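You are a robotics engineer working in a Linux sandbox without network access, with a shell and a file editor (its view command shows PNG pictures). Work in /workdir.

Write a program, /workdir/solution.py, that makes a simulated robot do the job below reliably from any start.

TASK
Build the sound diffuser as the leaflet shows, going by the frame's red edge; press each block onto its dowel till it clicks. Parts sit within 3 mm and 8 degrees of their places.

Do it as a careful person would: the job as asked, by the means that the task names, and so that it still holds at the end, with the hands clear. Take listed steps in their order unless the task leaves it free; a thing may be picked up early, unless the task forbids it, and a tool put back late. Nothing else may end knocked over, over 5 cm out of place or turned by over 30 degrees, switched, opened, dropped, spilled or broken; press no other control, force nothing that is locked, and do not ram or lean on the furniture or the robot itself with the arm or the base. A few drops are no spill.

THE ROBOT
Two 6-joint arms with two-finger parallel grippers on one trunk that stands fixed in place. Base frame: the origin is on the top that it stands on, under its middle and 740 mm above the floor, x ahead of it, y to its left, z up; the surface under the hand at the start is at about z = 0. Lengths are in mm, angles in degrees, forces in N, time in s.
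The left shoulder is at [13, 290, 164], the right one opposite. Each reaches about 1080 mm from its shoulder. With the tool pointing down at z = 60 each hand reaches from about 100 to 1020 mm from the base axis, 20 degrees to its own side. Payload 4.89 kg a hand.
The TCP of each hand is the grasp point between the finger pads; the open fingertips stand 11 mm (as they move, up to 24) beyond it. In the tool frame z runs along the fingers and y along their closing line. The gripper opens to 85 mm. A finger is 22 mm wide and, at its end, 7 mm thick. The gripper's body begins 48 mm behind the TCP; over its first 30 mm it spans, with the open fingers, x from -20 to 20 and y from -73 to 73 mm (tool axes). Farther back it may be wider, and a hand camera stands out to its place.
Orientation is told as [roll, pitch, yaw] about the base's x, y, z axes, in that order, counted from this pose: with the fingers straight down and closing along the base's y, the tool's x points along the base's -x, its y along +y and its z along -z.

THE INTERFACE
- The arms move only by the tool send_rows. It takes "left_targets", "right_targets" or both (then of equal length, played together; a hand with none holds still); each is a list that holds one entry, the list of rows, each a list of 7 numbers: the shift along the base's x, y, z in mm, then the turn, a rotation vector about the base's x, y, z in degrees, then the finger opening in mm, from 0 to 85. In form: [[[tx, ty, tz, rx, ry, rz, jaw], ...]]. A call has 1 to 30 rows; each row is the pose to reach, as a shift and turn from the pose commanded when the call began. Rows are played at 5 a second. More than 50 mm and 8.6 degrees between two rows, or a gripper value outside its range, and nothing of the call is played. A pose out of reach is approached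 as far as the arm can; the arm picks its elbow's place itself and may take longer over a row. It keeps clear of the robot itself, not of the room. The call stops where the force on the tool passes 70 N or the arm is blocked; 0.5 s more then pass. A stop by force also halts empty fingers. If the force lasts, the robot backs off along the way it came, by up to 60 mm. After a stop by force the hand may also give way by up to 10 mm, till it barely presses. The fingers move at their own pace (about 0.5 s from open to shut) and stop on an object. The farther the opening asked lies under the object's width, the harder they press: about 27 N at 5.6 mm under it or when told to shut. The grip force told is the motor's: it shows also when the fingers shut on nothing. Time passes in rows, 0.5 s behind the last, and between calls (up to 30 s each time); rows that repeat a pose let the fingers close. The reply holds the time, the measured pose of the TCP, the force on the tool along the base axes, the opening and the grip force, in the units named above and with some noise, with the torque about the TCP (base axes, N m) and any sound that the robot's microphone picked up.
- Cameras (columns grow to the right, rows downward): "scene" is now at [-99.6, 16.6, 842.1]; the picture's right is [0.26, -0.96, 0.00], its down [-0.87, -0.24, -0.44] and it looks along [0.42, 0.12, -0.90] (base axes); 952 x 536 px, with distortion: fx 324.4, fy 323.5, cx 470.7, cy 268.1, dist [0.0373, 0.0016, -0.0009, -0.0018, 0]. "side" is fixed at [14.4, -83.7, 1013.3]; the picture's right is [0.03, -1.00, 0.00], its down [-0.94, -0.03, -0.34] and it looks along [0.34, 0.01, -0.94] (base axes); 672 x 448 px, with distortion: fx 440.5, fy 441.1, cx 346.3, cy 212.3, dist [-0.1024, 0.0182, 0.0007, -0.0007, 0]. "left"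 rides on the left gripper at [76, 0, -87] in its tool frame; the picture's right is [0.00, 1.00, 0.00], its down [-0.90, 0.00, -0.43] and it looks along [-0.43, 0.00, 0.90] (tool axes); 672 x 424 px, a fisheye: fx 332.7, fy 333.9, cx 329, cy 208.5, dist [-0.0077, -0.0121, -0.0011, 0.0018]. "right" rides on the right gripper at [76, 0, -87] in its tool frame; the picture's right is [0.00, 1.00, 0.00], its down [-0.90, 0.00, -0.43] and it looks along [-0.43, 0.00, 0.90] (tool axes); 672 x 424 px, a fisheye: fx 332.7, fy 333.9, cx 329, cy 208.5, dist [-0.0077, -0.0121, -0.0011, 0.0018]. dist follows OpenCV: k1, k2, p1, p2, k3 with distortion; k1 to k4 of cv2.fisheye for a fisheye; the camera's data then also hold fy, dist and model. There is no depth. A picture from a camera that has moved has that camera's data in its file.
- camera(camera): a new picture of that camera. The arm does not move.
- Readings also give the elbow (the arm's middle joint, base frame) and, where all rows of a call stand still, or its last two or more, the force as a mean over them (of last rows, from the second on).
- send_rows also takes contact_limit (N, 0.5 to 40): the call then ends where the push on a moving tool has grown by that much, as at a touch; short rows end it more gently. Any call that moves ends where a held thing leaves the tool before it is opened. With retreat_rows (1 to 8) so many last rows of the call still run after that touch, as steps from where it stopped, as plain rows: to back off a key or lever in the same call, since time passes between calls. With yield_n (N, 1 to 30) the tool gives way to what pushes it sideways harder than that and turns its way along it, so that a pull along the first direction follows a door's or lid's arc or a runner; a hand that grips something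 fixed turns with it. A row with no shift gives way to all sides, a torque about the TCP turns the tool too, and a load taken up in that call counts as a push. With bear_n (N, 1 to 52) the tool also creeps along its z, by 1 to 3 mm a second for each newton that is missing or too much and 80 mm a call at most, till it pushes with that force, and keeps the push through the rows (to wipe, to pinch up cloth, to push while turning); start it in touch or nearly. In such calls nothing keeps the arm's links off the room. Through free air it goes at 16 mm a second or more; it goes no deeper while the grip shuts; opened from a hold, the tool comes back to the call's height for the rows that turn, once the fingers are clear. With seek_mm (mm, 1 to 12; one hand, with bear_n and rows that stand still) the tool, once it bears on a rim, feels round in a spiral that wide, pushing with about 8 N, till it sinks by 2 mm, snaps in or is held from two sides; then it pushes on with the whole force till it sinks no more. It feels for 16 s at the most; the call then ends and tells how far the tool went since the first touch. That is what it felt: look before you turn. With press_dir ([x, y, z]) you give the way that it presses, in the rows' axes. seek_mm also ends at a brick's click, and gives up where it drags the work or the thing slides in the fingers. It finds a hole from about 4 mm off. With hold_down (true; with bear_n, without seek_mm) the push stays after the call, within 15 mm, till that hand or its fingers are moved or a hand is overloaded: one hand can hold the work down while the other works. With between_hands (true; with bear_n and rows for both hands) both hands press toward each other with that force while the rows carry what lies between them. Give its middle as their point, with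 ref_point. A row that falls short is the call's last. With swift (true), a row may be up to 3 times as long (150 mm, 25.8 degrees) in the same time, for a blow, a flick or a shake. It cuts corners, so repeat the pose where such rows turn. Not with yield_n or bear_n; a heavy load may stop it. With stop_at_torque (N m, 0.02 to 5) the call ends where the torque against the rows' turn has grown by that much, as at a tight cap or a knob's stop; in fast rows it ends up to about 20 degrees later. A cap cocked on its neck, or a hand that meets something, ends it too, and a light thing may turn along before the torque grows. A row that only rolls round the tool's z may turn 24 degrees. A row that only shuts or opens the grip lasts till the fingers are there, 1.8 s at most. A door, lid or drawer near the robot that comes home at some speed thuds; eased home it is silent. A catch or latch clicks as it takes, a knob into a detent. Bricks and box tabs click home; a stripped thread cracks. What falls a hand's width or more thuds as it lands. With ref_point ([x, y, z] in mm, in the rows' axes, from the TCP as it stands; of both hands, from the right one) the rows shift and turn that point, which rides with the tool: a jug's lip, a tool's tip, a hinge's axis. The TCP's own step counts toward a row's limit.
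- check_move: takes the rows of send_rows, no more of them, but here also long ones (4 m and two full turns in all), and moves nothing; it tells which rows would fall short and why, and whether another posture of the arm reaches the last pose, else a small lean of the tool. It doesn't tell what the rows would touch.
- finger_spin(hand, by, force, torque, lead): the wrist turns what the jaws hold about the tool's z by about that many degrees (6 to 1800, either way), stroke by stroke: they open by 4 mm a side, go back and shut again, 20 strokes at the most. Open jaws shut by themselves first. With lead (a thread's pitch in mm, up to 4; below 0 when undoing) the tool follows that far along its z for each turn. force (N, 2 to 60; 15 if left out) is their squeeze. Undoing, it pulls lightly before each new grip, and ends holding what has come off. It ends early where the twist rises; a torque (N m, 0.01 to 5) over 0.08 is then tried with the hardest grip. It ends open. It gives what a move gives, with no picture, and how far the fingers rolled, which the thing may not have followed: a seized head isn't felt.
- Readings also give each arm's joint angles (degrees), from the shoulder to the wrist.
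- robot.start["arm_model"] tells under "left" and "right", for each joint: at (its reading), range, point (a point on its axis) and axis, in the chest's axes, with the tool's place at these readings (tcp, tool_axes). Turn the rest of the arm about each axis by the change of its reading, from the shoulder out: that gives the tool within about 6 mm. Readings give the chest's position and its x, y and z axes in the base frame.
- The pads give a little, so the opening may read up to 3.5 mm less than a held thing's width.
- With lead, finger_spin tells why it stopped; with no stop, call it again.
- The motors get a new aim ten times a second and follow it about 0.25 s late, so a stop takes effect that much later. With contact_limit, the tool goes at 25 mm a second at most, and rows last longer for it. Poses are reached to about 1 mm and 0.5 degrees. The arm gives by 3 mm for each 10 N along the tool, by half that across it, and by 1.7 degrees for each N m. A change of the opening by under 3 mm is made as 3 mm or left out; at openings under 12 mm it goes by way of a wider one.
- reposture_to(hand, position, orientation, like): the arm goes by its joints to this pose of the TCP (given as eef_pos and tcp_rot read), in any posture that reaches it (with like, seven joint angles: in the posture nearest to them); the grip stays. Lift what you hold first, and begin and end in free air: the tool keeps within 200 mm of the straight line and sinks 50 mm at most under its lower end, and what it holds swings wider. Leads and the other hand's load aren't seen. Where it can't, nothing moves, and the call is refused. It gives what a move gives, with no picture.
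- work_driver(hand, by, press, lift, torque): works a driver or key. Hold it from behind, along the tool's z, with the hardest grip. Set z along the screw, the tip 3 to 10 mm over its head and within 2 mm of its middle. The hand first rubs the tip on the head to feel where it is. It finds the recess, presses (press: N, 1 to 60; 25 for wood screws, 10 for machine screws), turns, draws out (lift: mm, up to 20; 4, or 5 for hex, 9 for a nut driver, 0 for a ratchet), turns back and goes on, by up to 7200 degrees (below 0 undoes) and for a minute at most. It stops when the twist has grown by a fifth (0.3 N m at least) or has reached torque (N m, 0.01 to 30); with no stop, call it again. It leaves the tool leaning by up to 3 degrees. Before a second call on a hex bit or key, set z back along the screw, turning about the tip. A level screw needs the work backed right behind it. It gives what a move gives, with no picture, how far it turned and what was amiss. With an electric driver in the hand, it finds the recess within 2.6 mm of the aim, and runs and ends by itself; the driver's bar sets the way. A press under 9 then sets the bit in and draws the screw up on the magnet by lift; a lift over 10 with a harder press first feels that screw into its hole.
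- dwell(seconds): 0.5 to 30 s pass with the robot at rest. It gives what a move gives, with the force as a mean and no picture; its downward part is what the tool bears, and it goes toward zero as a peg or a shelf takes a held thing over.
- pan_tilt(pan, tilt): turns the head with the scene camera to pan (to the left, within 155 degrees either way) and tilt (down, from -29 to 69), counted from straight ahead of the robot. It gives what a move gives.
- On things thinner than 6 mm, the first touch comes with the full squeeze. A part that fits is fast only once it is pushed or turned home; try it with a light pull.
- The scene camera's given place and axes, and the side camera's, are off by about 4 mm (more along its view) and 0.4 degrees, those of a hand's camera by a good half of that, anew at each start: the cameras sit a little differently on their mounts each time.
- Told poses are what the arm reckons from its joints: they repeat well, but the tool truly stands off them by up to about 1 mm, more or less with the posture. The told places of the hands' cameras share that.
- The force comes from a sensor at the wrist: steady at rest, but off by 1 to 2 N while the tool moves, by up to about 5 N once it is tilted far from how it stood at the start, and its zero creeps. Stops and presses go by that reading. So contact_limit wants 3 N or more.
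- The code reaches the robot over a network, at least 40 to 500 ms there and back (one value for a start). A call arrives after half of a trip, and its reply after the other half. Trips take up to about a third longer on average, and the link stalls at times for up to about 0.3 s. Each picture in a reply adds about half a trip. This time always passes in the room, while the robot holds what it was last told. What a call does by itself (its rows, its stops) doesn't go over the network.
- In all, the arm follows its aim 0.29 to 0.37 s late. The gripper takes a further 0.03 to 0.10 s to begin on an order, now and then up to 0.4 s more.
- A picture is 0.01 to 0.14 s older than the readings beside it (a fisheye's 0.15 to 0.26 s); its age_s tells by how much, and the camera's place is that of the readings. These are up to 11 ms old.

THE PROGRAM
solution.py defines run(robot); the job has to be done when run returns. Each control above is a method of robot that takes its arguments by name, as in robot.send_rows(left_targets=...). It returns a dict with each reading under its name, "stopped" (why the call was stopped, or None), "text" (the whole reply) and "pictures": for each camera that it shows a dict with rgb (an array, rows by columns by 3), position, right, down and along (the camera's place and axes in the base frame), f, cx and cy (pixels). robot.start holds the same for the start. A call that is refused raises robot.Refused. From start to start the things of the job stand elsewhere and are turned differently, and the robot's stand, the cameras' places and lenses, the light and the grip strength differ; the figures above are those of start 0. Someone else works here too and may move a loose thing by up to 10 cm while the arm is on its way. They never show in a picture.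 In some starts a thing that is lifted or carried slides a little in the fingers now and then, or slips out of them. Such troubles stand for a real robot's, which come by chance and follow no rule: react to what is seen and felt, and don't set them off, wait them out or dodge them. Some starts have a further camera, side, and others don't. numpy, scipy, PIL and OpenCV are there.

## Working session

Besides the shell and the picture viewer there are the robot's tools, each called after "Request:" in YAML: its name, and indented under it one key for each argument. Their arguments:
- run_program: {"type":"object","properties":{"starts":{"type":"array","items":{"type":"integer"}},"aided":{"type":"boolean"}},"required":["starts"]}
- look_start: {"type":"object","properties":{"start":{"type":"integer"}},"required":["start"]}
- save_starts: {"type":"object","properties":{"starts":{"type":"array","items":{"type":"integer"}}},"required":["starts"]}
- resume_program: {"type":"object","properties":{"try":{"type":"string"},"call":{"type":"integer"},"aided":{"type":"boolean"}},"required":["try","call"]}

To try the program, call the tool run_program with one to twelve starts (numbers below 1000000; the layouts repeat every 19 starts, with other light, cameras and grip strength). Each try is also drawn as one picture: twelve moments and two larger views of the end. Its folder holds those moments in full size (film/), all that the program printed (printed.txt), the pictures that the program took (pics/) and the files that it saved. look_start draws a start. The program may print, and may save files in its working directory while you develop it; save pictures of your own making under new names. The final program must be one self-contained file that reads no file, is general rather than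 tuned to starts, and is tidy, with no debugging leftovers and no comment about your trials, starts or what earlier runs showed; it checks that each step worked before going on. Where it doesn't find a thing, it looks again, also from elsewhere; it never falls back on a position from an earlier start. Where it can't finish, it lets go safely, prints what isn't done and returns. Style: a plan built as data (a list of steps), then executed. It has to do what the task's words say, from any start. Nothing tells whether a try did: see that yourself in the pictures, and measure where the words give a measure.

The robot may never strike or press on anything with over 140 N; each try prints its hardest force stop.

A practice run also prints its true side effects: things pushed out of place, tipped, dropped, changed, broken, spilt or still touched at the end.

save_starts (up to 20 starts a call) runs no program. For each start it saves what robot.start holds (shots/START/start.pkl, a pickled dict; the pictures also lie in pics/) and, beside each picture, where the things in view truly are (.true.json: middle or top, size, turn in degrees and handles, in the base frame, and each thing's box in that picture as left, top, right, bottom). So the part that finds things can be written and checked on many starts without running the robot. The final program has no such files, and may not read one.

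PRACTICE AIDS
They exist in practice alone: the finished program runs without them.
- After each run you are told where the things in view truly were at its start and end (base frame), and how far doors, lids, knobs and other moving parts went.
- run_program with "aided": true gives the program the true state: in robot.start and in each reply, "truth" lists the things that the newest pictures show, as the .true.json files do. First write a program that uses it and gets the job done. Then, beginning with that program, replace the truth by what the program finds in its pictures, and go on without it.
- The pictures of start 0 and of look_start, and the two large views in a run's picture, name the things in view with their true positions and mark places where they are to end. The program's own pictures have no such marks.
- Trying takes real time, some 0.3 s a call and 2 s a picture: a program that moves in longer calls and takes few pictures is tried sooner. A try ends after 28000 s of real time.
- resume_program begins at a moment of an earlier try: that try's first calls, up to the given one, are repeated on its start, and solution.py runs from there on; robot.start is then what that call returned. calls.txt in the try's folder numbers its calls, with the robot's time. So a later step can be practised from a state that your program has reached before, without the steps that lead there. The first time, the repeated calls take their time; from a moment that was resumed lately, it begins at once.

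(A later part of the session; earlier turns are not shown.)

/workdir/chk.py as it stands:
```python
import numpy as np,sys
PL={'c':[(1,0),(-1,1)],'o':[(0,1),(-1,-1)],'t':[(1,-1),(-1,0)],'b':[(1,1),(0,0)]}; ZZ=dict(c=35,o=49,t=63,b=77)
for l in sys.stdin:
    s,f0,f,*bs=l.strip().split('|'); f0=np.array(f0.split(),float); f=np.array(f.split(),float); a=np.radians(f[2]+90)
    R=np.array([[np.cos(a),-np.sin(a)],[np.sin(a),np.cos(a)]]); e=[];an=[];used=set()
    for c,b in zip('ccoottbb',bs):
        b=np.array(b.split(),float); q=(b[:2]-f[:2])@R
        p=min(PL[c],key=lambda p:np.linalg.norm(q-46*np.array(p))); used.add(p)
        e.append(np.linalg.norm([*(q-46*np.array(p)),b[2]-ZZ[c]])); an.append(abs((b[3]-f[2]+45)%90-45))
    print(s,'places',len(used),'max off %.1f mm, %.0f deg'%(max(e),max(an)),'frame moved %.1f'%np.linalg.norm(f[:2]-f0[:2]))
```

```bash
cd /workdir && sed -n 1,620p solution.py
```

```text
"""Builds the sound diffuser: eight blocks go onto the dowels of a frame, as its leaflet shows.

The hand cameras find the frame, the leaflet and the blocks. A block that does not stand on its
bored end is first stood up on the bare mat. It is then taken by its top, measured in the hand,
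set onto its dowel and pressed till it clicks. Lengths are in mm, forces in N, and angles in
degrees. A pose is a 4 x 4 matrix in the base frame.
"""
import contextlib
import copy
import itertools
from collections import deque, namedtuple
from dataclasses import dataclass, field

import cv2
import numpy as np
from scipy import ndimage
from scipy.spatial.transform import Rotation

# The leaflet's steps. A place is (row, column) as seen from the red edge: rows count away from
# that edge and columns to the left, both from the middle of the frame.
Step = namedtuple("Step", "colour place")
PLAN = [Step("cream", (1, 0)), Step("cream", (-1, 1)),
        Step("orange", (0, 1)), Step("orange", (-1, -1)),
        Step("teal", (1, -1)), Step("teal", (-1, 0)),
        Step("brown", (1, 1)), Step("brown", (0, 0))]


class Mishap(Exception):
    """Something did not go as planned."""


# ---------------------------------------------------------------- geometry

X, Y, Z = np.eye(3)
TOOL_DOWN = np.diag([-1.0, 1.0, -1.0, 1.0])
RANDOM = np.random.default_rng(0)


def shift(x=0.0, y=0.0, z=0.0):
    pose = np.eye(4)
    pose[:3, 3] = x, y, z
    return pose


def turn(axis, angle=1.0):
    """Rotation by the rotation vector axis * angle."""
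    pose = np.eye(4)
    pose[:3, :3] = cv2.Rodrigues(np.radians(np.asarray(axis, float) * angle))[0]
    return pose


def inverse(pose):
    return np.linalg.inv(pose)


def apply(pose, points):
    return np.asarray(points) @ pose[:3, :3].T + pose[:3, 3]


def apply_each(poses, points):
    """The points (m, 3) or (n, m, 3) under each of n poses."""
    return points @ poses[:, :3, :3].transpose(0, 2, 1) + poses[:, None, :3, 3]


def unit(vectors):
    return vectors / (np.linalg.norm(vectors, axis=-1, keepdims=True) + 1e-12)


def nudged(pose, step):
    """The pose shifted by step[:3] and turned about its own origin by step[3:], in base axes."""
    moved = turn(step[3:]) @ pose
    moved[:3, 3] = pose[:3, 3] + step[:3]
    return moved


def step_between(start, end):
    """The step for which nudged(start, step) is end."""
    spin = Rotation.from_matrix(end[:3, :3] @ start[:3, :3].T).as_rotvec(degrees=True)
    return np.concatenate([end[:3, 3] - start[:3, 3], spin])


def distance(start, end):
    """Shift and turn between two poses."""
    step = step_between(start, end)
    return np.linalg.norm(step[:3]), np.linalg.norm(step[3:])


def raised(pose, height):
    return shift(z=height) @ pose


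def search(pose, spread, merit):
    """Random search round a pose: scatters poses ever more narrowly round those of most merit."""
    best = pose[None]
    for scale in (1.0, 0.5, 0.25, 0.12):
        steps = RANDOM.normal(size=(1200, 6)) * spread * scale
        poses = best[RANDOM.integers(len(best), size=len(steps))]
        poses[:, :3, :3] = Rotation.from_rotvec(steps[:, 3:], degrees=True).as_matrix() @ poses[:, :3, :3]
        poses[:, :3, 3] += steps[:, :3]
        poses = np.concatenate([best, poses])
        best = poses[np.argsort(-merit(poses))[:30]]
    return best[0]


def line(start, end, pace=15.0):
    """Poses along the straight way from start (left out) to end."""
    step = step_between(start, end)
    count = int(max(np.linalg.norm(step[:3]) / pace, np.linalg.norm(step[3:]) / 4.0)) + 1
    return [nudged(start, step * k / count) for k in range(1, count + 1)]


def nearest(path, pose):
    """The pose on the path that lies nearest to the given one."""
    dense = path[:1] + [point for start, end in zip(path, path[1:]) for point in line(start, end, 0.5)]
    return min(dense, key=lambda point: np.linalg.norm(point[:3, 3] - pose[:3, 3]))


def span(xs, ys, zs):
    """A box, as (pose, half sizes), from its ranges along the three axes."""
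    ranges = np.array([xs, ys, zs], float)
    return shift(*ranges.mean(1)), np.abs(ranges[:, 1] - ranges[:, 0]) / 2


def stacked(boxes):
    return np.array([box[0] for box in boxes]), np.array([box[1] for box in boxes])


def point_gaps(points, boxes):
    """Distance of each point (..., 3) from each box: (..., boxes)."""
    poses, halves = boxes
    local = np.einsum("...bi,bij->...bj", points[..., None, :] - poses[:, :3, 3], poses[:, :3, :3])
    return np.linalg.norm(np.maximum(np.abs(local) - halves, 0), axis=-1)


def box_gaps(poses, halves, boxes, reach=30.0):
    """Gap of each box in poses (..., 4, 4) from each of boxes, told up to reach: (..., boxes)."""
    halves = np.broadcast_to(halves, poses.shape[:-2] + (3,))
    rough = point_gaps(poses[..., :3, 3], boxes) - np.linalg.norm(halves, axis=-1)[..., None]
    gaps = np.full(rough.shape, reach)
    near = np.nonzero(rough < reach)
    first, size_a = poses[near[:-1]], halves[near[:-1]]
    second, size_b = boxes[0][near[-1]], boxes[1][near[-1]]
    rot = np.einsum("nki,nkj->nij", first[:, :3, :3], second[:, :3, :3])
    off = np.einsum("nki,nk->ni", first[:, :3, :3], second[:, :3, 3] - first[:, :3, 3])
    mag = np.abs(rot)
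    by_a = np.abs(off) - size_a - np.einsum("nij,nj->ni", mag, size_b)
    by_b = np.abs(np.einsum("nij,ni->nj", rot, off)) - size_b - np.einsum("nij,ni->nj", mag, size_a)
    i, j = [1, 2, 0], [2, 0, 1]
    by_edges = (np.abs(off[:, j, None] * rot[:, i] - off[:, i, None] * rot[:, j])
                - size_a[:, i, None] * mag[:, j] - size_a[:, j, None] * mag[:, i]
                - size_b[:, None, i] * mag[:, :, j] - size_b[:, None, j] * mag[:, :, i])
    sine = np.sqrt(np.maximum(1 - rot ** 2, 1e-4))
    by_edges = np.where(sine > 0.05, by_edges / sine, -np.inf).reshape(-1, 9)
    gaps[near] = np.minimum(np.concatenate([by_a, by_b, by_edges], 1).max(1), reach)
    return gaps


def hidden(eye, points, boxes):
    """Whether one of the boxes lies between the eye and each point."""
    if not boxes:
        return np.zeros(len(points), bool)
    poses, halves = stacked(boxes)
    origin = np.einsum("bi,bij->bj", eye - poses[:, :3, 3], poses[:, :3, :3])
    way = np.einsum("ni,bij->nbj", points - eye, poses[:, :3, :3]) + 1e-9
    low, high = (-halves - origin) / way, (halves - origin) / way
    enter, leave = np.minimum(low, high).max(-1), np.maximum(low, high).min(-1)
    return ((enter < leave) & (enter < 1) & (leave > 0)).any(-1)


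# ---------------------------------------------------------------- the robot's body

UPPER_ARM, FOREARM, WRIST_OFFSET, WRIST_LINK, TOOL_LENGTH = 425.0, 392.2, 134.0, 100.0, 242.0
JOINT_RANGE = np.array([[-100, 160], [-85, 100], [14, 155.5], [-60, 265], [20, 160], [-169, 169]])
PARKED = np.array([70.0, -22.0, 62.0, 40.0, 90.0, 0.0])
HEAD_POST = [span((-130, 75), (-55, 55), (0, 125)), span((-170, 20), (-30, 30), (125, 900))]
# What the fingers close on must stay out of the space between their knuckles (tool frame).
KNUCKLES = span((-12, 12), (-20, 20), (-60, -23.5))


def fingertip(opening):
    """How far the fingertips stand beyond the TCP at this opening."""
    return np.sqrt(57.5 ** 2 - (opening / 2 - 5.7) ** 2) - 33.0


def hand_boxes(opening):
    """Fingers (the first six boxes), body, wrist, camera and cable plug, in the tool frame."""
    half, tip = opening / 2, fingertip(opening)
    boxes = []
    for side in (1, -1):
        boxes += [span((-11, 11), (side * half, side * (half + 7.5)), (tip - 38, tip)),
                  span((-11, 11), (side * half, side * (half + 14)), (tip - 44, tip - 6)),
                  span((-17, 17), (side * (half - 2), side * (half + 34)), (-60, tip - 41))]
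    width = max(half + 34, 70)
    return boxes + [span((-20, 20), (-width, width), (-100, -48)),
                    span((-39, 39), (-39, 39), (-200, -96)),
                    span((38, 101), (-17, 17), (-128, -80)),
                    span((-55, -30), (-18, 18), (-124, -80))]


class Arm:
    """Kinematics of one arm, elbow up. The left arm is the mirror image of the right one."""

    def __init__(self, name, start):
        self.name = name
        self.mirror = np.diag([1.0, 1.0 if name == "right" else -1.0, 1.0, 1.0])
        shoulder = np.add(start["arm_model"][name]["point"][0], start["chest position"])
        self.shoulder = apply(self.mirror, shoulder)

    def links(self, joints):
        """Side direction, elbow, wrist point, wrist direction and tool axes of the unmirrored arm."""
        base, lift, elbow, pitch, roll, spin = np.radians(joints).T[..., None]
        ahead, side = np.cos(base) * X + np.sin(base) * Y, np.cos(base) * Y - np.sin(base) * X

        def along(angle):
            return np.sin(angle) * ahead + np.cos(angle) * Z

        bend = self.shoulder + UPPER_ARM * along(lift)
        wrist = bend + FOREARM * along(lift + elbow)
        link = along(lift + elbow - pitch + np.pi / 2)
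        tool_z = np.sin(roll) * along(lift + elbow - pitch + np.pi) + np.cos(roll) * side
        tool_x = -np.cos(spin) * link - np.sin(spin) * np.cross(tool_z, link)
        return side, bend, wrist, link, np.stack([tool_x, np.cross(tool_z, tool_x), tool_z], -1)

    def poses(self, joints):
        """Tool poses (n, 4, 4) for joint angles (n, 6)."""
        side, _, wrist, link, axes = self.links(joints)
        poses = np.tile(np.eye(4), (len(axes), 1, 1))
        poses[:, :3, :3] = axes
        poses[:, :3, 3] = wrist + WRIST_OFFSET * side + WRIST_LINK * link + TOOL_LENGTH * axes[..., 2]
        return self.mirror @ poses @ self.mirror

    def solve(self, poses):
        """Joint angles (n, 6) for tool poses (n, 4, 4), and by how many degrees each is within easy reach."""
        poses = self.mirror @ np.asarray(poses) @ self.mirror
        tool_x, tool_z = poses[:, :3, 0], poses[:, :3, 2]
        centre = poses[:, :3, 3] - TOOL_LENGTH * tool_z - self.shoulder
        radius = np.maximum(np.hypot(centre[:, 0], centre[:, 1]), WRIST_OFFSET)
        base = np.arctan2(centre[:, 1], centre[:, 0]) - np.arcsin(WRIST_OFFSET / radius)
        ahead = np.outer(np.cos(base), X) + np.outer(np.sin(base), Y)
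        roll = np.arccos(np.clip((tool_z * np.cross(Z, ahead)).sum(1), -1, 1))
        lean = np.arctan2((tool_z * ahead).sum(1), tool_z[:, 2]) % (2 * np.pi) - np.pi / 2
        link = np.sin(lean)[:, None] * ahead + np.outer(np.cos(lean), Z)
        wrist = centre - WRIST_LINK * link
        out, up = (wrist * ahead).sum(1), wrist[:, 2]
        cosine = (out ** 2 + up ** 2 - UPPER_ARM ** 2 - FOREARM ** 2) / (2 * UPPER_ARM * FOREARM)
        elbow = np.arccos(np.clip(cosine, -1, 1))
        lift = np.arctan2(out, up) - np.arctan2(FOREARM * np.sin(elbow), UPPER_ARM + FOREARM * np.cos(elbow))
        spin = np.arctan2(-(tool_x * np.cross(tool_z, link)).sum(1), -(tool_x * link).sum(1))
        joints = np.degrees(np.stack([base, lift, elbow, lift + elbow - lean + np.pi / 2, roll, spin], 1))
        spare = np.minimum(joints - JOINT_RANGE[:, 0], JOINT_RANGE[:, 1] - joints).min(1)
        return joints, np.minimum(spare, (radius - WRIST_OFFSET - 45) / 4)

    def balls(self, joints):
        """Balls (n, balls, 3) and their radii that cover the arm: its root, forearm, wrist and gripper."""
        side, bend, wrist, link, axes = self.links(joints)
        shoulder = np.broadcast_to(self.shoulder, side.shape)
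        knee = wrist + WRIST_OFFSET * side
        head = knee + WRIST_LINK * link
        overhang = 32 * unit(wrist - bend)

        def chain(*rods):
            centres = [start + (end - start) * k for start, end, _, count in rods
                       for k in np.linspace(0, 1, count)]
            radii = [radius for _, _, radius, count in rods for _ in range(count)]
            return np.stack(centres, 1) * np.diag(self.mirror)[:3], np.array(radii, float)

        return (chain((shoulder - 130 * Z, shoulder + 15 * Z, 72, 4),
                      (shoulder + 75 * side, shoulder + 155 * side, 68, 3),
                      (shoulder + 138 * side, bend + 138 * side, 55, 9)),
                chain((bend + 155 * side, bend, 66, 4), (bend + 7 * side, wrist + 7 * side + overhang, 48, 10)),
                chain((wrist - 15 * side, knee, 50, 4), (knee - 20 * link, head, 50, 3),
                      (head - 20 * axes[..., 2], head + 60 * axes[..., 2], 50, 3)),
                chain((head + axes @ [35, 0, 137], head + 222 * axes[..., 2], 80, 2)))

    def all_balls(self, joints):
        """The balls of the whole arm in one posture, and their radii."""
        chains = [(centres[0], radii) for centres, radii in self.balls(joints[None])]
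        return [np.concatenate(part) for part in zip(*chains)]


# ---------------------------------------------------------------- pictures

UNKNOWN, MAT, BOARD, PAPER, RED, CREAM, ORANGE, TEAL, BROWN = range(9)
SOLID = (PAPER, RED, CREAM, ORANGE, TEAL, BROWN)
MOUNT_SLACK = np.array([2.5, 2.5, 4.0, 0.25, 0.25, 0.25])
PLAIN_END, BORED_END = 1.75, 2.6


@dataclass(eq=False)
class Camera:
    """What is learnt about a camera: how it truly sits on its mount, and how it shows the mat."""
    mount: np.ndarray = field(default_factory=lambda: np.eye(4))
    mat: np.ndarray = None


def colour_labels(rgb, camera):
    """Sorts the pixels by redness, blueness and brightness, each counted from the green mat's."""
    logs = np.log(cv2.GaussianBlur(rgb, (0, 0), 0.8) + 8)
    tone = np.stack([logs[..., 0] - logs[..., 1], logs[..., 2] - logs[..., 1], logs.mean(-1)], -1)
    few = tone[::3, ::3].reshape(-1, 3)
    if camera.mat is None:
        camera.mat = np.median(few[(few[:, 0] < -0.1) & (few[:, 1] < 0.03) & (few[:, 2] > 4.1)], 0)
    green = few[(np.abs(few[:, :2] - camera.mat[:2]) < 0.05).all(1) & (few[:, 2] > 4.1)]
    mat = np.median(green, 0) if len(green) > 0.04 * len(few) else camera.mat
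    red, blue, light = np.moveaxis(tone - mat, -1, 0)
    rules = [(light < -1.9, UNKNOWN),
             ((red - 0.7 * blue < -0.115) & (red < -0.02), TEAL),
             ((red + 0.5 * np.abs(blue) < 0.125) & (light < -1.1), UNKNOWN),
             (red + 0.5 * np.abs(blue) < 0.125, MAT),
             ((red > 0.63) & (blue > -0.1), RED),
             ((red < 0.35) & (blue > 0.05) & (light < -0.15), BOARD),
             ((red < 0.35) & (blue > 0.05), PAPER),
             ((red < 0.25) & (light < -1.25), UNKNOWN),
             ((red + 0.4 * blue < 0.315) & (red < 0.47) & (light > -0.7), CREAM),
             ((red - blue > 0.92) | (light > 0.02), ORANGE)]
    return np.select(*zip(*rules), default=BROWN).astype(np.uint8)


def told_pose(picture):
    pose = shift(*picture["position"])
    pose[:3, :3] = np.transpose([picture["right"], picture["down"], picture["along"]])
    return pose


class View:
    """A picture with its camera's geometry and a colour label for each pixel. told is the camera's nominal pose."""

    def __init__(self, picture, camera, told):
        self.camera, self.told = camera, told
        self.rgb = np.asarray(picture["rgb"], np.float32)
< truncated 51 characters >a)
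        self.focal = np.array([picture["f"], picture.get("fy", picture["f"])])
        self.centre = np.array([picture["cx"], picture["cy"]])
        self.dist = np.append(picture.get("dist", []), np.zeros(5))[:5]
        self.fisheye = picture.get("model") == "fisheye"

    @property
    def pose(self):
        return self.told @ self.camera.mount

    @property
    def eye(self):
        return self.pose[:3, 3]

    def project(self, points):
        pose, k = self.pose, self.dist
        x, y, z = np.moveaxis((points - pose[:3, 3]) @ pose[:3, :3], -1, 0)
        if self.fisheye:
            radius = np.hypot(x, y) + 1e-9
            angle = np.arctan2(radius, z)
            gain = angle * np.polyval([k[3], k[2], k[1], k[0], 1], angle ** 2) / radius
            u, v, sharp = x * gain, y * gain, angle < 1.02
        else:
            x, y, sharp = x / np.maximum(z, 1), y / np.maximum(z, 1), z > 1
            square = x * x + y * y
            gain = np.polyval([k[4], k[1], k[0], 1], square)
            u = x * gain + 2 * k[2] * x * y + k[3] * (square + 2 * x * x)
            v = y * gain + 2 * k[3] * x * y + k[2] * (square + 2 * y * y)
        return np.where(sharp[..., None], np.stack([u, v], -1) * self.focal + self.centre, -9.0)

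    def labels_at(self, pixels):
        height, width = self.labels.shape
        u, v = np.moveaxis(np.rint(np.clip(pixels, -1, 9999)).astype(int), -1, 0)
        inside = (u >= 0) & (u < width) & (v >= 0) & (v < height)
        return np.where(inside, self.labels[v * inside, u * inside], UNKNOWN)

    def colours_at(self, pixels):
        if not pixels.size:
            return np.zeros(pixels.shape[:-1] + (3,))
        grid = pixels.reshape(len(pixels), -1, 2).astype(np.float32)
        colours = cv2.remap(self.rgb, grid, None, cv2.INTER_CUBIC, borderMode=cv2.BORDER_REPLICATE)
        return colours.reshape(pixels.shape[:-1] + (3,))

    def blank(self, boxes, balls, radii):
        """Marks as unknown the pixels that show these parts of the robot."""
        height, width = self.labels.shape
        v, u = np.mgrid[1.5:height:4, 1.5:width:4]
        pixels = np.stack([u, v], -1).reshape(-1, 1, 2)
        matrix = np.array([[self.focal[0], 0, self.centre[0]], [0, self.focal[1], self.centre[1]], [0, 0, 1]])
        undistort = cv2.fisheye.undistortPoints if self.fisheye else cv2.undistortPoints
        flat = undistort(pixels, matrix, self.dist[:4] if self.fisheye else self.dist)[:, 0]
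        rays = unit(np.column_stack([flat, np.ones(len(flat))])) @ self.pose[:3, :3].T
        away = balls - self.eye
        grazing = np.sqrt(np.maximum((away ** 2).sum(1) - radii ** 2, 0))
        covered = (rays @ away.T > grazing).any(1) | hidden(self.eye, self.eye + 300 * rays, boxes)
        mask = cv2.resize(covered.reshape(v.shape).astype(np.uint8), (width, height),
                          interpolation=cv2.INTER_NEAREST)
        self.labels[mask > 0] = UNKNOWN


# ---------------------------------------------------------------- models of the things

WIDTH = 45.0
HEIGHTS = {"cream": 40.0, "orange": 68.0, "teal": 96.0, "brown": 124.0}
SHADES = {"cream": (CREAM, PAPER), "orange": (ORANGE, CREAM), "teal": (TEAL,), "brown": (BROWN, ORANGE)}
FRAME_HALF, TRAY_HALF, PITCH, DOWEL_RADIUS = 90.0, 70.0, 46.0, 5.0
FLOOR_TOP, RIM_TOP, DOWEL_TOP, BOARD_TOP = 15.0, 23.0, 35.0, 8.0
SHEET_HALF, SHEET_LENGTH, SHEET_LEAN = 210.0, 297.0, 27.0


def box_edges(box, pace):
    """Points along a box's edges, with the edge's direction and the normals of its two faces."""
    pose, half = box
    rows = []
    for axis, sides in itertools.product(range(3), itertools.product((-1, 1), repeat=2)):
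        faces = np.delete(np.eye(3), axis, 0) * np.array(sides)[:, None]
        for along in np.linspace(3 - half[axis], half[axis] - 3, int(2 * half[axis] / pace)):
            point = (faces * half).sum(0) + np.eye(3)[axis] * along
            rows.append([apply(pose, point), pose[:3, axis], *(faces @ pose[:3, :3].T)])
    return np.array(rows)


class Thing:
    """A rigid thing. Its parts are boxes, the first one its body; riders are things fixed to it.

    slack is how far its pose may be off, as a shift and a turn; pose is None while it is not found.
    """

    def __init__(self, name, shades, parts, slack, pace, inner_edges=()):
        self.name, self.shades, self.parts = name, shades, parts
        outer_edges = box_edges(parts[0], pace)
        self.edges = np.array([*outer_edges, *inner_edges])
        self.outer = np.arange(len(self.edges)) < len(outer_edges)
        self.slack = np.array(slack, float)
        self.pose = None
        self.riders = []

    def move(self, pose):
        self.pose = pose
        for rider in self.riders:
            rider.pose = None if pose is None else pose @ rider.seat

    def boxes(self):
        return [(self.pose @ pose, half) for pose, half in self.parts]

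    def resembles(self, other):
        return bool(set(self.shades) & set(other.shades))


class Block(Thing):
    """Its origin is its middle. Once bore_known is set, its z runs from the bored end to the top."""

    def __init__(self, colour):
        self.colour, self.height = colour, HEIGHTS[colour]
        self.half = np.array([WIDTH, WIDTH, self.height]) / 2
        super().__init__(f"{colour} block", SHADES[colour], [(np.eye(4), self.half)], [8] * 6, 5.0)
        self.bore_known = False
        self.seat = None
        self.handled = 0
        self.pressed = self.clicked = False

    @property
    def upright(self):
        return self.pose[2, 2] > 0.85

    def width_in(self, in_hand):
        """Its size between the fingers when it has this pose from the tool."""
        return 2 * self.half[np.abs(in_hand[1, :3]).argmax()]


def new_frame():
    """Its origin is under its middle, on the table; its x points away from the red edge."""
    outer = (-FRAME_HALF, FRAME_HALF)
    dowels = [span(*np.add.outer(np.multiply(step.place, PITCH), (-DOWEL_RADIUS, DOWEL_RADIUS)), (0, DOWEL_TOP))
              for step in PLAN]
    rim = [[TRAY_HALF * out + along * np.cross(Z, out) + RIM_TOP * Z, np.cross(Z, out), Z, -out]
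           for out in (X, Y, -X, -Y) for along in np.arange(-63, 64, 7)]
    return Thing("frame", (CREAM, PAPER, RED), [span(outer, outer, (0, RIM_TOP))] + dowels,
                 [15, 15, 0.03, 0.01, 0.01, 8], 7.0, rim)


def new_leaflet():
    """Its origin is the middle of its lower edge; its x points away from the reader."""
    across, (ridge_x, _, ridge_z) = (-SHEET_HALF, SHEET_HALF), apply(turn(Y, SHEET_LEAN), SHEET_LENGTH * Z)
    pose, half = span((0, 1), across, (0, SHEET_LENGTH))
    parts = [(turn(Y, SHEET_LEAN) @ pose, half), span((ridge_x, ridge_x + 62), across, (0, ridge_z))]
    return Thing("leaflet", (PAPER, CREAM), parts, [20, 20, 0.3, 0.05, 0.05, 5], 14.0)


def bodies(things, but=None):
    return [thing.boxes()[0] for thing in things if thing is not but and thing.pose is not None]


# ---------------------------------------------------------------- fitting models to pictures

def visible_edges(view, thing, others):
    """Edge points in sight, with their directions along and across, mm per pixel and outline flags."""
    points = apply(thing.pose, thing.edges[:, 0])
    along, first, second = np.moveaxis(thing.edges[:, 1:] @ thing.pose[:3, :3].T, 1, 0)
    sight = view.eye - points
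    facing = np.stack([(unit(sight) * first).sum(1), (unit(sight) * second).sum(1)])
    across = np.cross(unit(sight), along)
    keep = (facing.max(0) > 0.03) & (np.linalg.norm(across, axis=1) > 0.25)
    keep &= (facing.min(0) < 0) | (facing.min(0) > 0.15)
    keep &= view.labels_at(view.project(points)) != UNKNOWN
    keep[keep] = ~hidden(view.eye, (points + 3 * unit(sight))[keep], bodies(others, thing))
    across = unit(across) * np.sign((across * (first + second)).sum(1))[:, None]
    scale = np.linalg.norm(sight, axis=1) / view.focal[0]
    outline = thing.outer & (facing.min(0) < 0)
    return points[keep], along[keep], across[keep], scale[keep, None], outline[keep]


def visible_outline(view, thing, others):
    """Outline points in sight, their ways out, mm per pixel, and whether no thing of like colour lies beyond."""
    points, _, across, scale, outline = visible_edges(view, thing, others)
    beyond = view.eye + 3 * (points + across * (1.5 + 1.5 * scale) - view.eye)
    alike = bodies([other for other in others if thing.resembles(other)], thing)
    return points[outline], across[outline], scale[outline], ~hidden(view.eye, beyond[outline], alike)


def colour_offsets(view, thing, others, reach):
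    """Edge points, pixels per mm across them, and how many pixels off the thing's colour ends (or NaN)."""
    points, across, scale, distinct = visible_outline(view, thing, others)
    ticks = np.arange(-reach - 3.0, reach + 4.0)
    labels = view.labels_at(view.project(points[:, None] + (across * scale)[:, None] * ticks[:, None]))
    own, other = np.isin(labels, thing.shades), ~np.isin(labels, thing.shades + (UNKNOWN,))
    match = sum((own if k < 3 else other)[:, k:k - 5 or None] for k in range(6))
    marks = ticks[2:-3] + 0.5
    best = (match - 1.5 * np.abs(marks) / reach).argmax(1)
    good = distinct & (distinct.sum() > len(points) / 2) & (match[np.arange(len(best)), best] >= 5)
    return points, across / scale, np.where(good, marks[best], np.nan)


def contrast_offsets(view, thing, others, reach):
    """As colour_offsets, but for the steepest change in the picture, to a fraction of a pixel."""
    points, along, across, scale, _ = visible_edges(view, thing, others)
    ticks = np.arange(-reach - 1.0, reach + 1.1, 0.5)
    grid = (ticks[:, None, None] * (across * scale)[:, None, None]
            + np.array([-1.5, 0, 1.5])[:, None] * (along * scale)[:, None, None])
    colours = view.colours_at(view.project(points[:, None, None] + grid)).mean(2)
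    slope = np.linalg.norm(colours[:, 2:] - colours[:, :-2], axis=-1)
    marks, left, middle, right = ticks[2:-2], slope[:, :-2], slope[:, 1:-1], slope[:, 2:]
    merit = middle * ((middle >= left) & (middle > right)) * np.exp(-0.5 * (marks / reach) ** 2)
    peaks = marks + 0.25 * (right - left) / np.maximum(2 * middle - left - right, 1e-3)
    best = np.arange(len(points)), merit.argmax(1)
    return points, across / scale, np.where(merit[best] > 6, peaks[best], np.nan)


def motion_terms(points, gains, origin):
    """Pixels of edge movement for each mm and each degree that the points move about the origin."""
    return np.hstack([gains, np.radians(np.cross(points - origin, gains))])


def fit(things, views, reaches, others=(), cameras=(), slack=None):
    """Moves the things, and the cameras on their mounts, till the edges match the pictures.

    There is one round for each of reaches, which tells within how many pixels an edge is sought.
    """
    anchors = [thing.pose for thing in things] + [np.eye(4)] * len(cameras)
    weights = np.concatenate([thing.slack if slack is None else slack for thing in things]
                             + [MOUNT_SLACK] * len(cameras)) ** -2.0
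    parts = [(index, part) for index, thing in enumerate(things) for part in [thing] + thing.riders]
    everything = dict.fromkeys([part for _, part in parts] + list(others))
    for reach in reaches:
        measure = colour_offsets if reach > 3 else contrast_offsets
        terms, offsets = [], []
        for (index, part), view in itertools.product(parts, views):
            points, gains, offset = measure(view, part, everything, reach)
            term = np.zeros((len(points), len(anchors), 6))
            term[:, index] = motion_terms(points, gains, things[index].pose[:3, 3])
            if view.camera in cameras:
                term[:, len(things) + cameras.index(view.camera)] = -motion_terms(
                    apply(inverse(view.pose), points), gains @ view.pose[:3, :3], 0)
            terms.append(term.reshape(-1, len(weights))[np.isfinite(offset)])
            offsets.append(offset[np.isfinite(offset)])
        terms, offsets = np.vstack(terms), np.concatenate(offsets)
        poses = [thing.pose for thing in things] + [camera.mount for camera in cameras]
        back = np.concatenate([step_between(pose, anchor) for pose, anchor in zip(poses, anchors)])
        step = np.zeros(len(weights))
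        for spread in (0.8, 0.5, 0.3):
            trust = 0.3 / (1 + ((offsets - terms @ step) / (spread * reach)) ** 2)
            step = np.linalg.solve(terms.T @ (terms * trust[:, None]) + np.diag(weights),
                                   terms.T @ (offsets * trust) + weights * back)
        poses = [nudged(pose, part) for pose, part in zip(poses, step.reshape(-1, 6))]
        for thing, pose in zip(things, poses):
            thing.move(pose)
        for camera, pose in zip(cameras, poses[len(things):]):
            camera.mount = pose


def sharpness(thing, views, others=(), within=1.2):
    """The share of the edge points in sight that have an edge of the picture within so many pixels."""
    offsets = np.concatenate([contrast_offsets(view, part, others, 3)[2]
                              for view in views for part in [thing] + thing.riders])
    return (np.abs(offsets) < within).sum() / (len(offsets) + 5)


def support(thing, views, others):
    """The share of the outline in sight that has the thing's colour inside it and not outside."""
    agree = judged = 0
    for view in views:
        points, across, scale, distinct = visible_outline(view, thing, others)
        across *= 1.5 + 1.5 * scale
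        inner, outer = (view.labels_at(view.project(points + side * across)) for side in (-1, 1))
        clear = distinct & (inner != UNKNOWN) & ~hidden(view.eye, points - across, bodies(others, thing))
        agree += (clear & np.isin(inner, thing.shades) & ~np.isin(outer, thing.shades)).sum()
        judged += clear.sum()
    return agree / (judged + 5)


def credence(thing, views, others):
    """How well the pictures bear out the thing's pose, from 0 to 1: by colour and edges, or by edges alone."""
    sharp = sharpness(thing, views, others, 2.0)
    return max((support(thing, views, others) + sharp) / 2, sharp - 0.16)


def has_moved(thing, view, others):
    """Whether the picture shows the table where the thing should hide it, and lacks its edges."""
    pose, half = thing.boxes()[0]
    grid = np.array(list(itertools.product(np.linspace(-1, 1, 5), repeat=3))) * np.maximum(half - 5, 0)
    points = apply(pose, grid)
    labels = view.labels_at(view.project(points[~hidden(view.eye, points, bodies(others, thing))]))
    table = np.isin(labels, (MAT, BOARD) if isinstance(thing, Block) else (MAT,))
    return table.sum() > 0.2 * (labels != UNKNOWN).sum() + 10 and sharpness(thing, [view], others, 2.0) < 0.55


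def best_fit(thing, guesses, views, reaches, others=(), slack=None):
    """Fits from each guess and keeps the sharpest result, the earlier when in doubt. Gives its sharpness."""
    trials = []
    for guess in guesses:
```

Request:
run_program:
  starts: [119,120,121,122,123,124,125,126,127,128]

```text
start 119: the program ran to its end; ended at 1049 s after 439 calls; force stops 0; side effects: none; picture: runs/034_start119/film.png
truly, at the start (base frame, mm): diffuser frame middle [342.0, 37.0, 18.0], turned 84.0 degrees; cream diffuser block middle [225.0, 192.0, 28.0], turned 32.0 degrees; cream diffuser block middle [413.0, -137.0, 28.0], turned 159.0 degrees; orange diffuser block middle [420.0, 229.0, 31.0], turned -174.0 degrees; orange diffuser block middle [206.0, -187.0, 31.0], turned 133.0 degrees; teal diffuser block middle [335.0, 212.0, 56.0], turned -86.0 degrees; teal diffuser block middle [279.0, -138.0, 31.0], turned -16.0 degrees; brown diffuser block middle [195.0, 291.0, 30.0], turned -180.0 degrees; brown diffuser block middle [387.0, -240.0, 70.0], turned -95.0 degrees; diffuser leaflet middle [580.0, 91.0, 133.0], turned -89.0 degrees; first block board middle [330.0, 255.0, 4.0], turned -90.0 degrees; second block board middle [318.0, -196.0, 4.0], turned -91.0 degrees
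truly, at the end (base frame, mm): diffuser frame middle [342.0, 37.0, 18.0], turned 84.0 degrees; cream diffuser block middle [383.0, -13.0, 35.0], turned 174.0 degrees; cream diffuser block middle [296.0, 42.0, 35.0], turned 84.0 degrees; orange diffuser block middle [337.0, -9.0, 49.0], turned -96.0 degrees; orange diffuser block middle [393.0, 78.0, 49.0], turned -6.0 degrees; teal diffuser block middle [301.0, 88.0, 63.0], turned -6.0 degrees; teal diffuser block middle [388.0, 33.0, 63.0], turned 174.0 degrees; brown diffuser block middle [342.0, 37.0, 77.0], turned -6.0 degrees; brown diffuser block middle [291.0, -4.0, 77.0], turned -96.0 degrees
The orange block for (0, 1): the orange block has moved.
The teal block for (-1, 0): the left hand fell short of its goal.
The brown block for (1, 1): the left hand was stopped in row 5 (left hand): the held thing left the tool; the commanded pose is now the measured one.

start 120: the program ran to its end; ended at 908 s after 339 calls; force stops 0; side effects: none; picture: runs/034_start120/film.png
truly, at the start (base frame, mm): diffuser frame middle [294.0, 42.0, 18.0], turned -89.0 degrees; cream diffuser block middle [370.0, 301.0, 28.0], turned 114.0 degrees; cream diffuser block middle [212.0, -186.0, 28.0], turned -98.0 degrees; orange diffuser block middle [199.0, 316.0, 31.0], turned 102.0 degrees; orange diffuser block middle [262.0, -261.0, 29.0], turned -89.0 degrees; teal diffuser block middle [311.0, 220.0, 56.0], turned -77.0 degrees; teal diffuser block middle [339.0, -97.0, 31.0], turned 120.0 degrees; brown diffuser block middle [272.0, 323.0, 31.0], turned 95.0 degrees; brown diffuser block middle [398.0, -242.0, 31.0], turned -79.0 degrees; diffuser leaflet middle [564.0, 67.0, 133.0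], turned -87.0 degrees; second block board middle [307.0, -173.0, 4.0], turned -89.0 degrees; first block board middle [299.0, 261.0, 4.0], turned -81.0 degrees
truly, at the end (base frame, mm): diffuser frame middle [295.0, 43.0, 18.0], turned -89.0 degrees; cream diffuser block middle [341.0, 43.0, 35.0], turned 90.0 degrees; cream diffuser block middle [248.0, 89.0, 35.0], turned 91.0 degrees; orange diffuser block middle [249.0, -4.0, 49.0], turned -89.0 degrees; orange diffuser block middle [294.0, 89.0, 49.0], turned -90.0 degrees; teal diffuser block middle [341.0, -3.0, 63.0], turned -90.0 degrees; teal diffuser block middle [248.0, 42.0, 63.0], turned -179.0 degrees; brown diffuser block middle [295.0, 43.0, 77.0], turned 1.0 degrees; brown diffuser block middle [340.0, 90.0, 77.0], turned -89.0 degrees

start 121: the program ran to its end; ended at 783 s after 312 calls; force stops 0; side effects: none; picture: runs/034_start121/film.png
truly, at the start (base frame, mm): diffuser frame middle [319.0, 40.0, 18.0], turned 66.0 degrees; cream diffuser block middle [313.0, 320.0, 28.0], turned 19.0 degrees; cream diffuser block middle [191.0, -163.0, 26.0], turned 179.0 degrees; orange diffuser block middle [226.0, 235.0, 31.0], turned -50.0 degrees; orange diffuser block middle [209.0, -243.0, 31.0], turned 87.0 degrees; teal diffuser block middle [323.0, 227.0, 56.0], turned -87.0 degrees; teal diffuser block middle [324.0, -209.0, 31.0], turned 149.0 degrees; brown diffuser block middle [389.0, 292.0, 31.0], turned 64.0 degrees; brown diffuser block middle [401.0, -221.0, 31.0], turned 62.0 degrees; diffuser leaflet middle [578.0, 53.0, 133.0], turned -91.0 degrees; second block board middle [323.0, -196.0, 4.0], turned -93.0 degrees
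truly, at the end (base frame, mm): diffuser frame middle [322.0, 39.0, 18.0], turned 66.0 degrees; cream diffuser block middle [346.0, -22.0, 35.0], turned 65.0 degrees; cream diffuser block middle [280.0, 58.0, 35.0], turned -25.0 degrees; orange diffuser block middle [304.0, -3.0, 49.0], turned -114.0 degrees; orange diffuser block middle [384.0, 62.0, 49.0], turned 65.0 degrees; teal diffuser block middle [299.0, 100.0, 63.0], turned -114.0 degrees; teal diffuser block middle [365.0, 20.0, 63.0], turned -24.0 degrees; brown diffuser block middle [322.0, 39.0, 77.0], turned -24.0 degrees; brown diffuser block middle [261.0, 16.0, 77.0], turned 156.0 degrees

start 122: the program ran to its end; ended at 1098 s after 462 calls; force stops 0; side effects: none; picture: runs/034_start122/film.png
truly, at the start (base frame, mm): diffuser frame middle [319.0, 54.0, 18.0], turned -86.0 degrees; cream diffuser block middle [209.0, 312.0, 28.0], turned 24.0 degrees; cream diffuser block middle [188.0, -252.0, 26.0], turned 115.0 degrees; orange diffuser block middle [381.0, 231.0, 31.0], turned 177.0 degrees; orange diffuser block middle [405.0, -118.0, 31.0], turned -11.0 degrees; teal diffuser block middle [315.0, 219.0, 56.0], turned -79.0 degrees; teal diffuser block middle [316.0, -178.0, 31.0], turned 106.0 degrees; brown diffuser block middle [445.0, 319.0, 29.0], turned 7.0 degrees; brown diffuser block middle [403.0, -231.0, 31.0], turned -67.0 degrees; diffuser leaflet middle [561.0, 17.0, 133.0], turned -89.0 degrees
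truly, at the end (base frame, mm): diffuser frame middle [319.0, 54.0, 18.0], turned -87.0 degrees; cream diffuser block middle [365.0, 57.0, 35.0], turned 94.0 degrees; cream diffuser block middle [270.0, 98.0, 35.0], turned 94.0 degrees; orange diffuser block middle [276.0, 5.0, 49.0], turned -86.0 degrees; orange diffuser block middle [316.0, 100.0, 49.0], turned 93.0 degrees; teal diffuser block middle [368.0, 11.0, 63.0], turned -87.0 degrees; teal diffuser block middle [273.0, 52.0, 63.0], turned 93.0 degrees; brown diffuser block middle [319.0, 54.0, 77.0], turned 94.0 degrees; brown diffuser block middle [362.0, 103.0, 77.0], turned 93.0 degrees
The orange block for (0, 1): the brown block has moved.
The brown block for (0, 0): the left hand was stopped in row 6 (left hand): the held thing left the tool; the commanded pose is now the measured one.

start 123: the program ran to its end; ended at 1039 s after 462 calls; force stops 0; side effects: none; picture: runs/034_start123/film.png
truly, at the start (base frame, mm): diffuser frame middle [269.0, 91.0, 18.0], turned 7.0 degrees; cream diffuser block middle [165.0, 273.0, 28.0], turned -101.0 degrees; cream diffuser block middle [138.0, -197.0, 25.0], turned 170.0 degrees; orange diffuser block middle [233.0, 338.0, 31.0], turned 33.0 degrees; orange diffuser block middle [355.0, -89.0, 31.0], turned -105.0 degrees; teal diffuser block middle [258.0, 268.0, 56.0], turned -89.0 degrees; teal diffuser block middle [289.0, -102.0, 31.0], turned 51.0 degrees; brown diffuser block middle [359.0, 367.0, 31.0], turned 40.0 degrees; brown diffuser block middle [353.0, -200.0, 31.0], turned -82.0 degrees; diffuser leaflet middle [538.0, 82.0, 133.0], turned -90.0 degrees; second block board middle [275.0, -125.0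, 4.0], turned -88.0 degrees; first block board middle [255.0, 311.0, 4.0], turned -93.0 degrees
truly, at the end (base frame, mm): diffuser frame middle [266.0, 91.0, 18.0], turned 6.0 degrees; cream diffuser block middle [224.0, 41.0, 35.0], turned -174.0 degrees; cream diffuser block middle [261.0, 137.0, 35.0], turned -84.0 degrees; orange diffuser block middle [220.0, 87.0, 49.0], turned -174.0 degrees; orange diffuser block middle [316.0, 50.0, 49.0], turned 96.0 degrees; teal diffuser block middle [307.0, 142.0, 63.0], turned 6.0 degrees; teal diffuser block middle [270.0, 45.0, 63.0], turned 94.0 degrees; brown diffuser block middle [215.0, 133.0, 77.0], turned 96.0 degrees; brown diffuser block middle [266.0, 91.0, 77.0], turned 96.0 degrees
The cream block for (1, 0): the cream block has moved.
The brown block for (1, 1): the left hand was stopped in row 6 (left hand): the held thing left the tool; the commanded pose is now the measured one.

start 124: the program ran to its end; ended at 875 s after 381 calls; force stops 0; side effects: none; picture: runs/034_start124/film.png
truly, at the start (base frame, mm): diffuser frame middle [320.0, 40.0, 18.0], turned -90.0 degrees; cream diffuser block middle [194.0, 296.0, 28.0], turned -148.0 degrees; cream diffuser block middle [255.0, -89.0, 27.0], turned -118.0 degrees; orange diffuser block middle [280.0, 315.0, 31.0], turned -50.0 degrees; orange diffuser block middle [211.0, -245.0, 31.0], turned -150.0 degrees; teal diffuser block middle [304.0, 217.0, 56.0], turned -99.0 degrees; teal diffuser block middle [353.0, -106.0, 31.0], turned 68.0 degrees; brown diffuser block middle [388.0, 311.0, 31.0], turned 33.0 degrees; brown diffuser block middle [384.0, -200.0, 31.0], turned 43.0 degrees; diffuser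 leaflet middle [570.0, 25.0, 133.0], turned -90.0 degrees
truly, at the end (base frame, mm): diffuser frame middle [321.0, 40.0, 18.0], turned -90.0 degrees; cream diffuser block middle [274.0, 86.0, 35.0], turned 0.0 degrees; cream diffuser block middle [367.0, 39.0, 35.0], turned 0.0 degrees; orange diffuser block middle [274.0, -7.0, 49.0], turned 0.0 degrees; orange diffuser block middle [321.0, 86.0, 49.0], turned 90.0 degrees; teal diffuser block middle [367.0, -7.0, 63.0], turned -90.0 degrees; teal diffuser block middle [274.0, 40.0, 63.0], turned -180.0 degrees; brown diffuser block middle [321.0, 40.0, 77.0], turned 0.0 degrees; brown diffuser block middle [367.0, 86.0, 77.0], turned -180.0 degrees
The orange block for (-1, -1): the brown block has moved.

start 125: the program ran to its end; ended at 1017 s after 404 calls; force stops 0; side effects: none; picture: runs/034_start125/film.png
truly, at the start (base frame, mm): diffuser frame middle [365.0, 37.0, 18.0], turned -92.0 degrees; cream diffuser block middle [303.0, 303.0, 28.0], turned 8.0 degrees; cream diffuser block middle [194.0, -87.0, 25.0], turned -164.0 degrees; orange diffuser block middle [205.0, 200.0, 31.0], turned 1.0 degrees; orange diffuser block middle [420.0, -145.0, 31.0], turned 60.0 degrees; teal diffuser block middle [294.0, 227.0, 56.0], turned -80.0 degrees; teal diffuser block middle [333.0, -196.0, 31.0], turned 64.0 degrees; brown diffuser block middle [365.0, 208.0, 31.0], turned -100.0 degrees; brown diffuser block middle [427.0, -219.0, 31.0], turned 69.0 degrees; diffuser leaflet middle [570.0, 40.0, 133.0], turned -90.0 degrees; first block board middle [285.0, 269.0, 4.0], turned -84.0 degrees; second block board middle [331.0, -176.0, 4.0], turned -89.0 degrees
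truly, at the end (base frame, mm): diffuser frame middle [365.0, 37.0, 18.0], turned -93.0 degrees; cream diffuser block middle [321.0, 85.0, 35.0], turned 87.0 degrees; cream diffuser block middle [411.0, 35.0, 35.0], turned -93.0 degrees; orange diffuser block middle [367.0, 83.0, 49.0], turned 87.0 degrees; orange diffuser block middle [317.0, -7.0, 49.0], turned -3.0 degrees; teal diffuser block middle [409.0, -12.0, 63.0], turned -93.0 degrees; teal diffuser block middle [319.0, 39.0, 63.0], turned -3.0 degrees; brown diffuser block middle [413.0, 81.0, 77.0], turned 178.0 degrees; brown diffuser block middle [365.0, 37.0, 77.0], turned -2.0 degrees

start 126: the program ran to its end; ended at 798 s after 347 calls; force stops 0; side effects: none; picture: runs/034_start126/film.png
truly, at the start (base frame, mm): diffuser frame middle [342.0, 99.0, 18.0], turned 2.0 degrees; cream diffuser block middle [191.0, 275.0, 25.0], turned 28.0 degrees; cream diffuser block middle [407.0, -182.0, 28.0], turned 137.0 degrees; orange diffuser block middle [412.0, 324.0, 31.0], turned 19.0 degrees; orange diffuser block middle [198.0, -171.0, 31.0], turned 143.0 degrees; teal diffuser block middle [335.0, 262.0, 56.0], turned -86.0 degrees; teal diffuser block middle [285.0, -145.0, 31.0], turned -114.0 degrees; brown diffuser block middle [331.0, 360.0, 31.0], turned 176.0 degrees; brown diffuser block middle [389.0, -94.0, 31.0], turned 25.0 degrees; diffuser leaflet middle [573.0, 174.0, 133.0], turned -88.0 degrees; second block board middle [298.0, -128.0, 4.0], turned -92.0 degrees
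truly, at the end (base frame, mm): diffuser frame middle [341.0, 98.0, 18.0], turned 2.0 degrees; cream diffuser block middle [340.0, 145.0, 35.0], turned 91.0 degrees; cream diffuser block middle [296.0, 51.0, 35.0], turned -88.0 degrees; orange diffuser block middle [388.0, 53.0, 49.0], turned 1.0 degrees; orange diffuser block middle [295.0, 97.0, 49.0], turned -89.0 degrees; teal diffuser block middle [386.0, 146.0, 63.0], turned -89.0 degrees; teal diffuser block middle [342.0, 52.0, 63.0], turned -89.0 degrees; brown diffuser block middle [341.0, 98.0, 77.0], turned 1.0 degrees; brown diffuser block middle [294.0, 143.0, 77.0], turned -89.0 degrees

start 127: the program ran to its end; ended at 930 s after 378 calls; force stops 0; side effects: none; picture: runs/034_start127/film.png
truly, at the start (base frame, mm): diffuser frame middle [257.0, 38.0, 18.0], turned -96.0 degrees; cream diffuser block middle [144.0, 226.0, 28.0], turned -98.0 degrees; cream diffuser block middle [143.0, -127.0, 26.0], turned 114.0 degrees; orange diffuser block middle [163.0, 301.0, 31.0], turned -5.0 degrees; orange diffuser block middle [376.0, -113.0, 31.0], turned 164.0 degrees; teal diffuser block middle [260.0, 214.0, 56.0], turned -88.0 degrees; teal diffuser block middle [307.0, -162.0, 31.0], turned 59.0 degrees; brown diffuser block middle [334.0, 259.0, 31.0], turned -105.0 degrees; brown diffuser block middle [398.0, -232.0, 31.0], turned -11.0 degrees; diffuser leaflet middle [524.0, 153.0, 133.0], turned -89.0 degrees
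truly, at the end (base frame, mm): diffuser frame middle [258.0, 38.0, 18.0], turned -96.0 degrees; cream diffuser block middle [217.0, 88.0, 35.0], turned -6.0 degrees; cream diffuser block middle [304.0, 33.0, 35.0], turned 84.0 degrees; orange diffuser block middle [207.0, -3.0, 49.0], turned -96.0 degrees; orange diffuser block middle [263.0, 84.0, 49.0], turned 84.0 degrees; teal diffuser block middle [299.0, -13.0, 63.0], turned -96.0 degrees; teal diffuser block middle [212.0, 43.0, 63.0], turned -6.0 degrees; brown diffuser block middle [308.0, 79.0, 77.0], turned -6.0 degrees; brown diffuser block middle [258.0, 38.0, 77.0], turned 174.0 degrees
The brown block for (0, 0): the left hand was stopped in row 6 (left hand): the held thing left the tool; the commanded pose is now the measured one.

start 128: the program ran to its end; ended at 1342 s after 491 calls; force stops 0; side effects: none; picture: runs/034_start128/film.png
truly, at the start (base frame, mm): diffuser frame middle [320.0, 40.0, 18.0], turned -90.0 degrees; cream diffuser block middle [195.0, 257.0, 28.0], turned 6.0 degrees; cream diffuser block middle [227.0, -113.0, 28.0], turned -137.0 degrees; orange diffuser block middle [388.0, 181.0, 29.0], turned -92.0 degrees; orange diffuser block middle [225.0, -270.0, 29.0], turned -95.0 degrees; teal diffuser block middle [316.0, 232.0, 56.0], turned -88.0 degrees; teal diffuser block middle [371.0, -141.0, 31.0], turned -17.0 degrees; brown diffuser block middle [424.0, 325.0, 31.0], turned -18.0 degrees; brown diffuser block middle [416.0, -245.0, 31.0], turned -13.0 degrees; diffuser leaflet middle [580.0, 44.0, 133.0], turned -88.0 degrees; second block board middle [319.0, -191.0, 4.0], turned -95.0 degrees
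truly, at the end (base frame, mm): diffuser frame middle [320.0, 40.0, 18.0], turned -90.0 degrees; cream diffuser block middle [366.0, 40.0, 35.0], turned 90.0 degrees; cream diffuser block middle [274.0, 86.0, 35.0], turned -90.0 degrees; orange diffuser block middle [274.0, -7.0, 49.0], turned -180.0 degrees; orange diffuser block middle [320.0, 86.0, 49.0], turned 0.0 degrees; teal diffuser block middle [366.0, -6.0, 63.0], turned -90.0 degrees; teal diffuser block middle [274.0, 40.0, 63.0], turned 0.0 degrees; brown diffuser block middle [320.0, 40.0, 77.0], turned -90.0 degrees; brown diffuser block middle [366.0, 86.0, 77.0], turned 0.0 degrees
The orange block for (0, 1): the right hand was stopped in row 5 (right hand): the held thing left the tool; the commanded pose is now the measured one.
The orange block for (0, 1): the right hand was stopped in row 5 (right hand): the held thing left the tool; the commanded pose is now the measured one.
The orange block for (0, 1): the left hand was stopped in row 5 (left hand): the held thing left the tool; the commanded pose is now the measured one.
The orange block for (0, 1): the orange block has moved.
```

```bash
cd /workdir && python chk.py <<'EOF'
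119|342 37|342 37 84|383 -13 35 174|296 42 35 84|337 -9 49 -96|393 78 49 -6|301 88 63 -6|388 33 63 174|342 37 77 -6|291 -4 77 -96
120|294 42|295 43 -89|341 43 35 90|248 89 35 91|249 -4 49 -89|294 89 49 -90|341 -3 63 -90|248 42 63 -179|295 43 77 1|340 90 77 -89
121|319 40|322 39 66|346 -22 35 65|280 58 35 -25|304 -3 49 -114|384 62 49 65|299 100 63 -114|365 20 63 -24|322 39 77 -24|261 16 77 156
122|319 54|319 54 -87|365 57 35 94|270 98 35 94|276 5 49 -86|316 100 49 93|368 11 63 -87|273 52 63 93|319 54 77 94|362 103 77 93
123|269 91|266 91 6|224 41 35 -174|261 137 35 -84|220 87 49 -174|316 50 49 96|307 142 63 6|270 45 63 94|215 133 77 96|266 91 77 96
124|320 40|321 40 -90|274 86 35 0|367 39 35 0|274 -7 49 0|321 86 49 90|367 -7 63 -90|274 40 63 -180|321 40 77 0|367 86 77 -180
125|365 37|365 37 -93|321 85 35 87|411 35 35 -93|367 83 49 87|317 -7 49 -3|409 -12 63 -93|319 39 63 -3|413 81 77 178|365 37 77 -2
126|342 99|341 98 2|340 145 35 91|296 51 35 -88|388 53 49 1|295 97 49 -89|386 146 63 -89|342 52 63 -89|341 98 77 1|294 143 77 -89
127|257 38|258 38 -96|217 88 35 -6|304 33 35 84|207 -3 49 -96|263 84 49 84|299 -13 63 -96|212 43 63 -6|308 79 77 -6|258 38 77 174
128|320 40|320 40 -90|366 40 35 90|274 86 35 -90|274 -7 49 -180|320 86 49 0|366 -6 63 -90|274 40 63 0|320 40 77 -90|366 86 77 0
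EOF
ls runs/034_start128 runs/034_start119; grep -n "left the tool\|fell short\|stopped" runs/034_start128/calls.txt | head
```

```text
119 places 8 max off 0.8 mm, 0 deg frame moved 0.0
120 places 8 max off 1.1 mm, 1 deg frame moved 1.4
121 places 8 max off 1.3 mm, 1 deg frame moved 3.2
122 places 8 max off 0.8 mm, 1 deg frame moved 0.0
123 places 8 max off 1.2 mm, 2 deg frame moved 3.0
124 places 8 max off 1.4 mm, 0 deg frame moved 1.0
125 places 8 max off 0.8 mm, 1 deg frame moved 0.0
126 places 8 max off 1.2 mm, 1 deg frame moved 1.4
127 places 8 max off 0.6 mm, 0 deg frame moved 1.0
128 places 8 max off 1.0 mm, 0 deg frame moved 0.0
runs/034_start119:
calls.txt
film
film.png
pics
printed.txt
solution.py

runs/034_start128:
calls.txt
film
film.png
pics
printed.txt
solution.py
```

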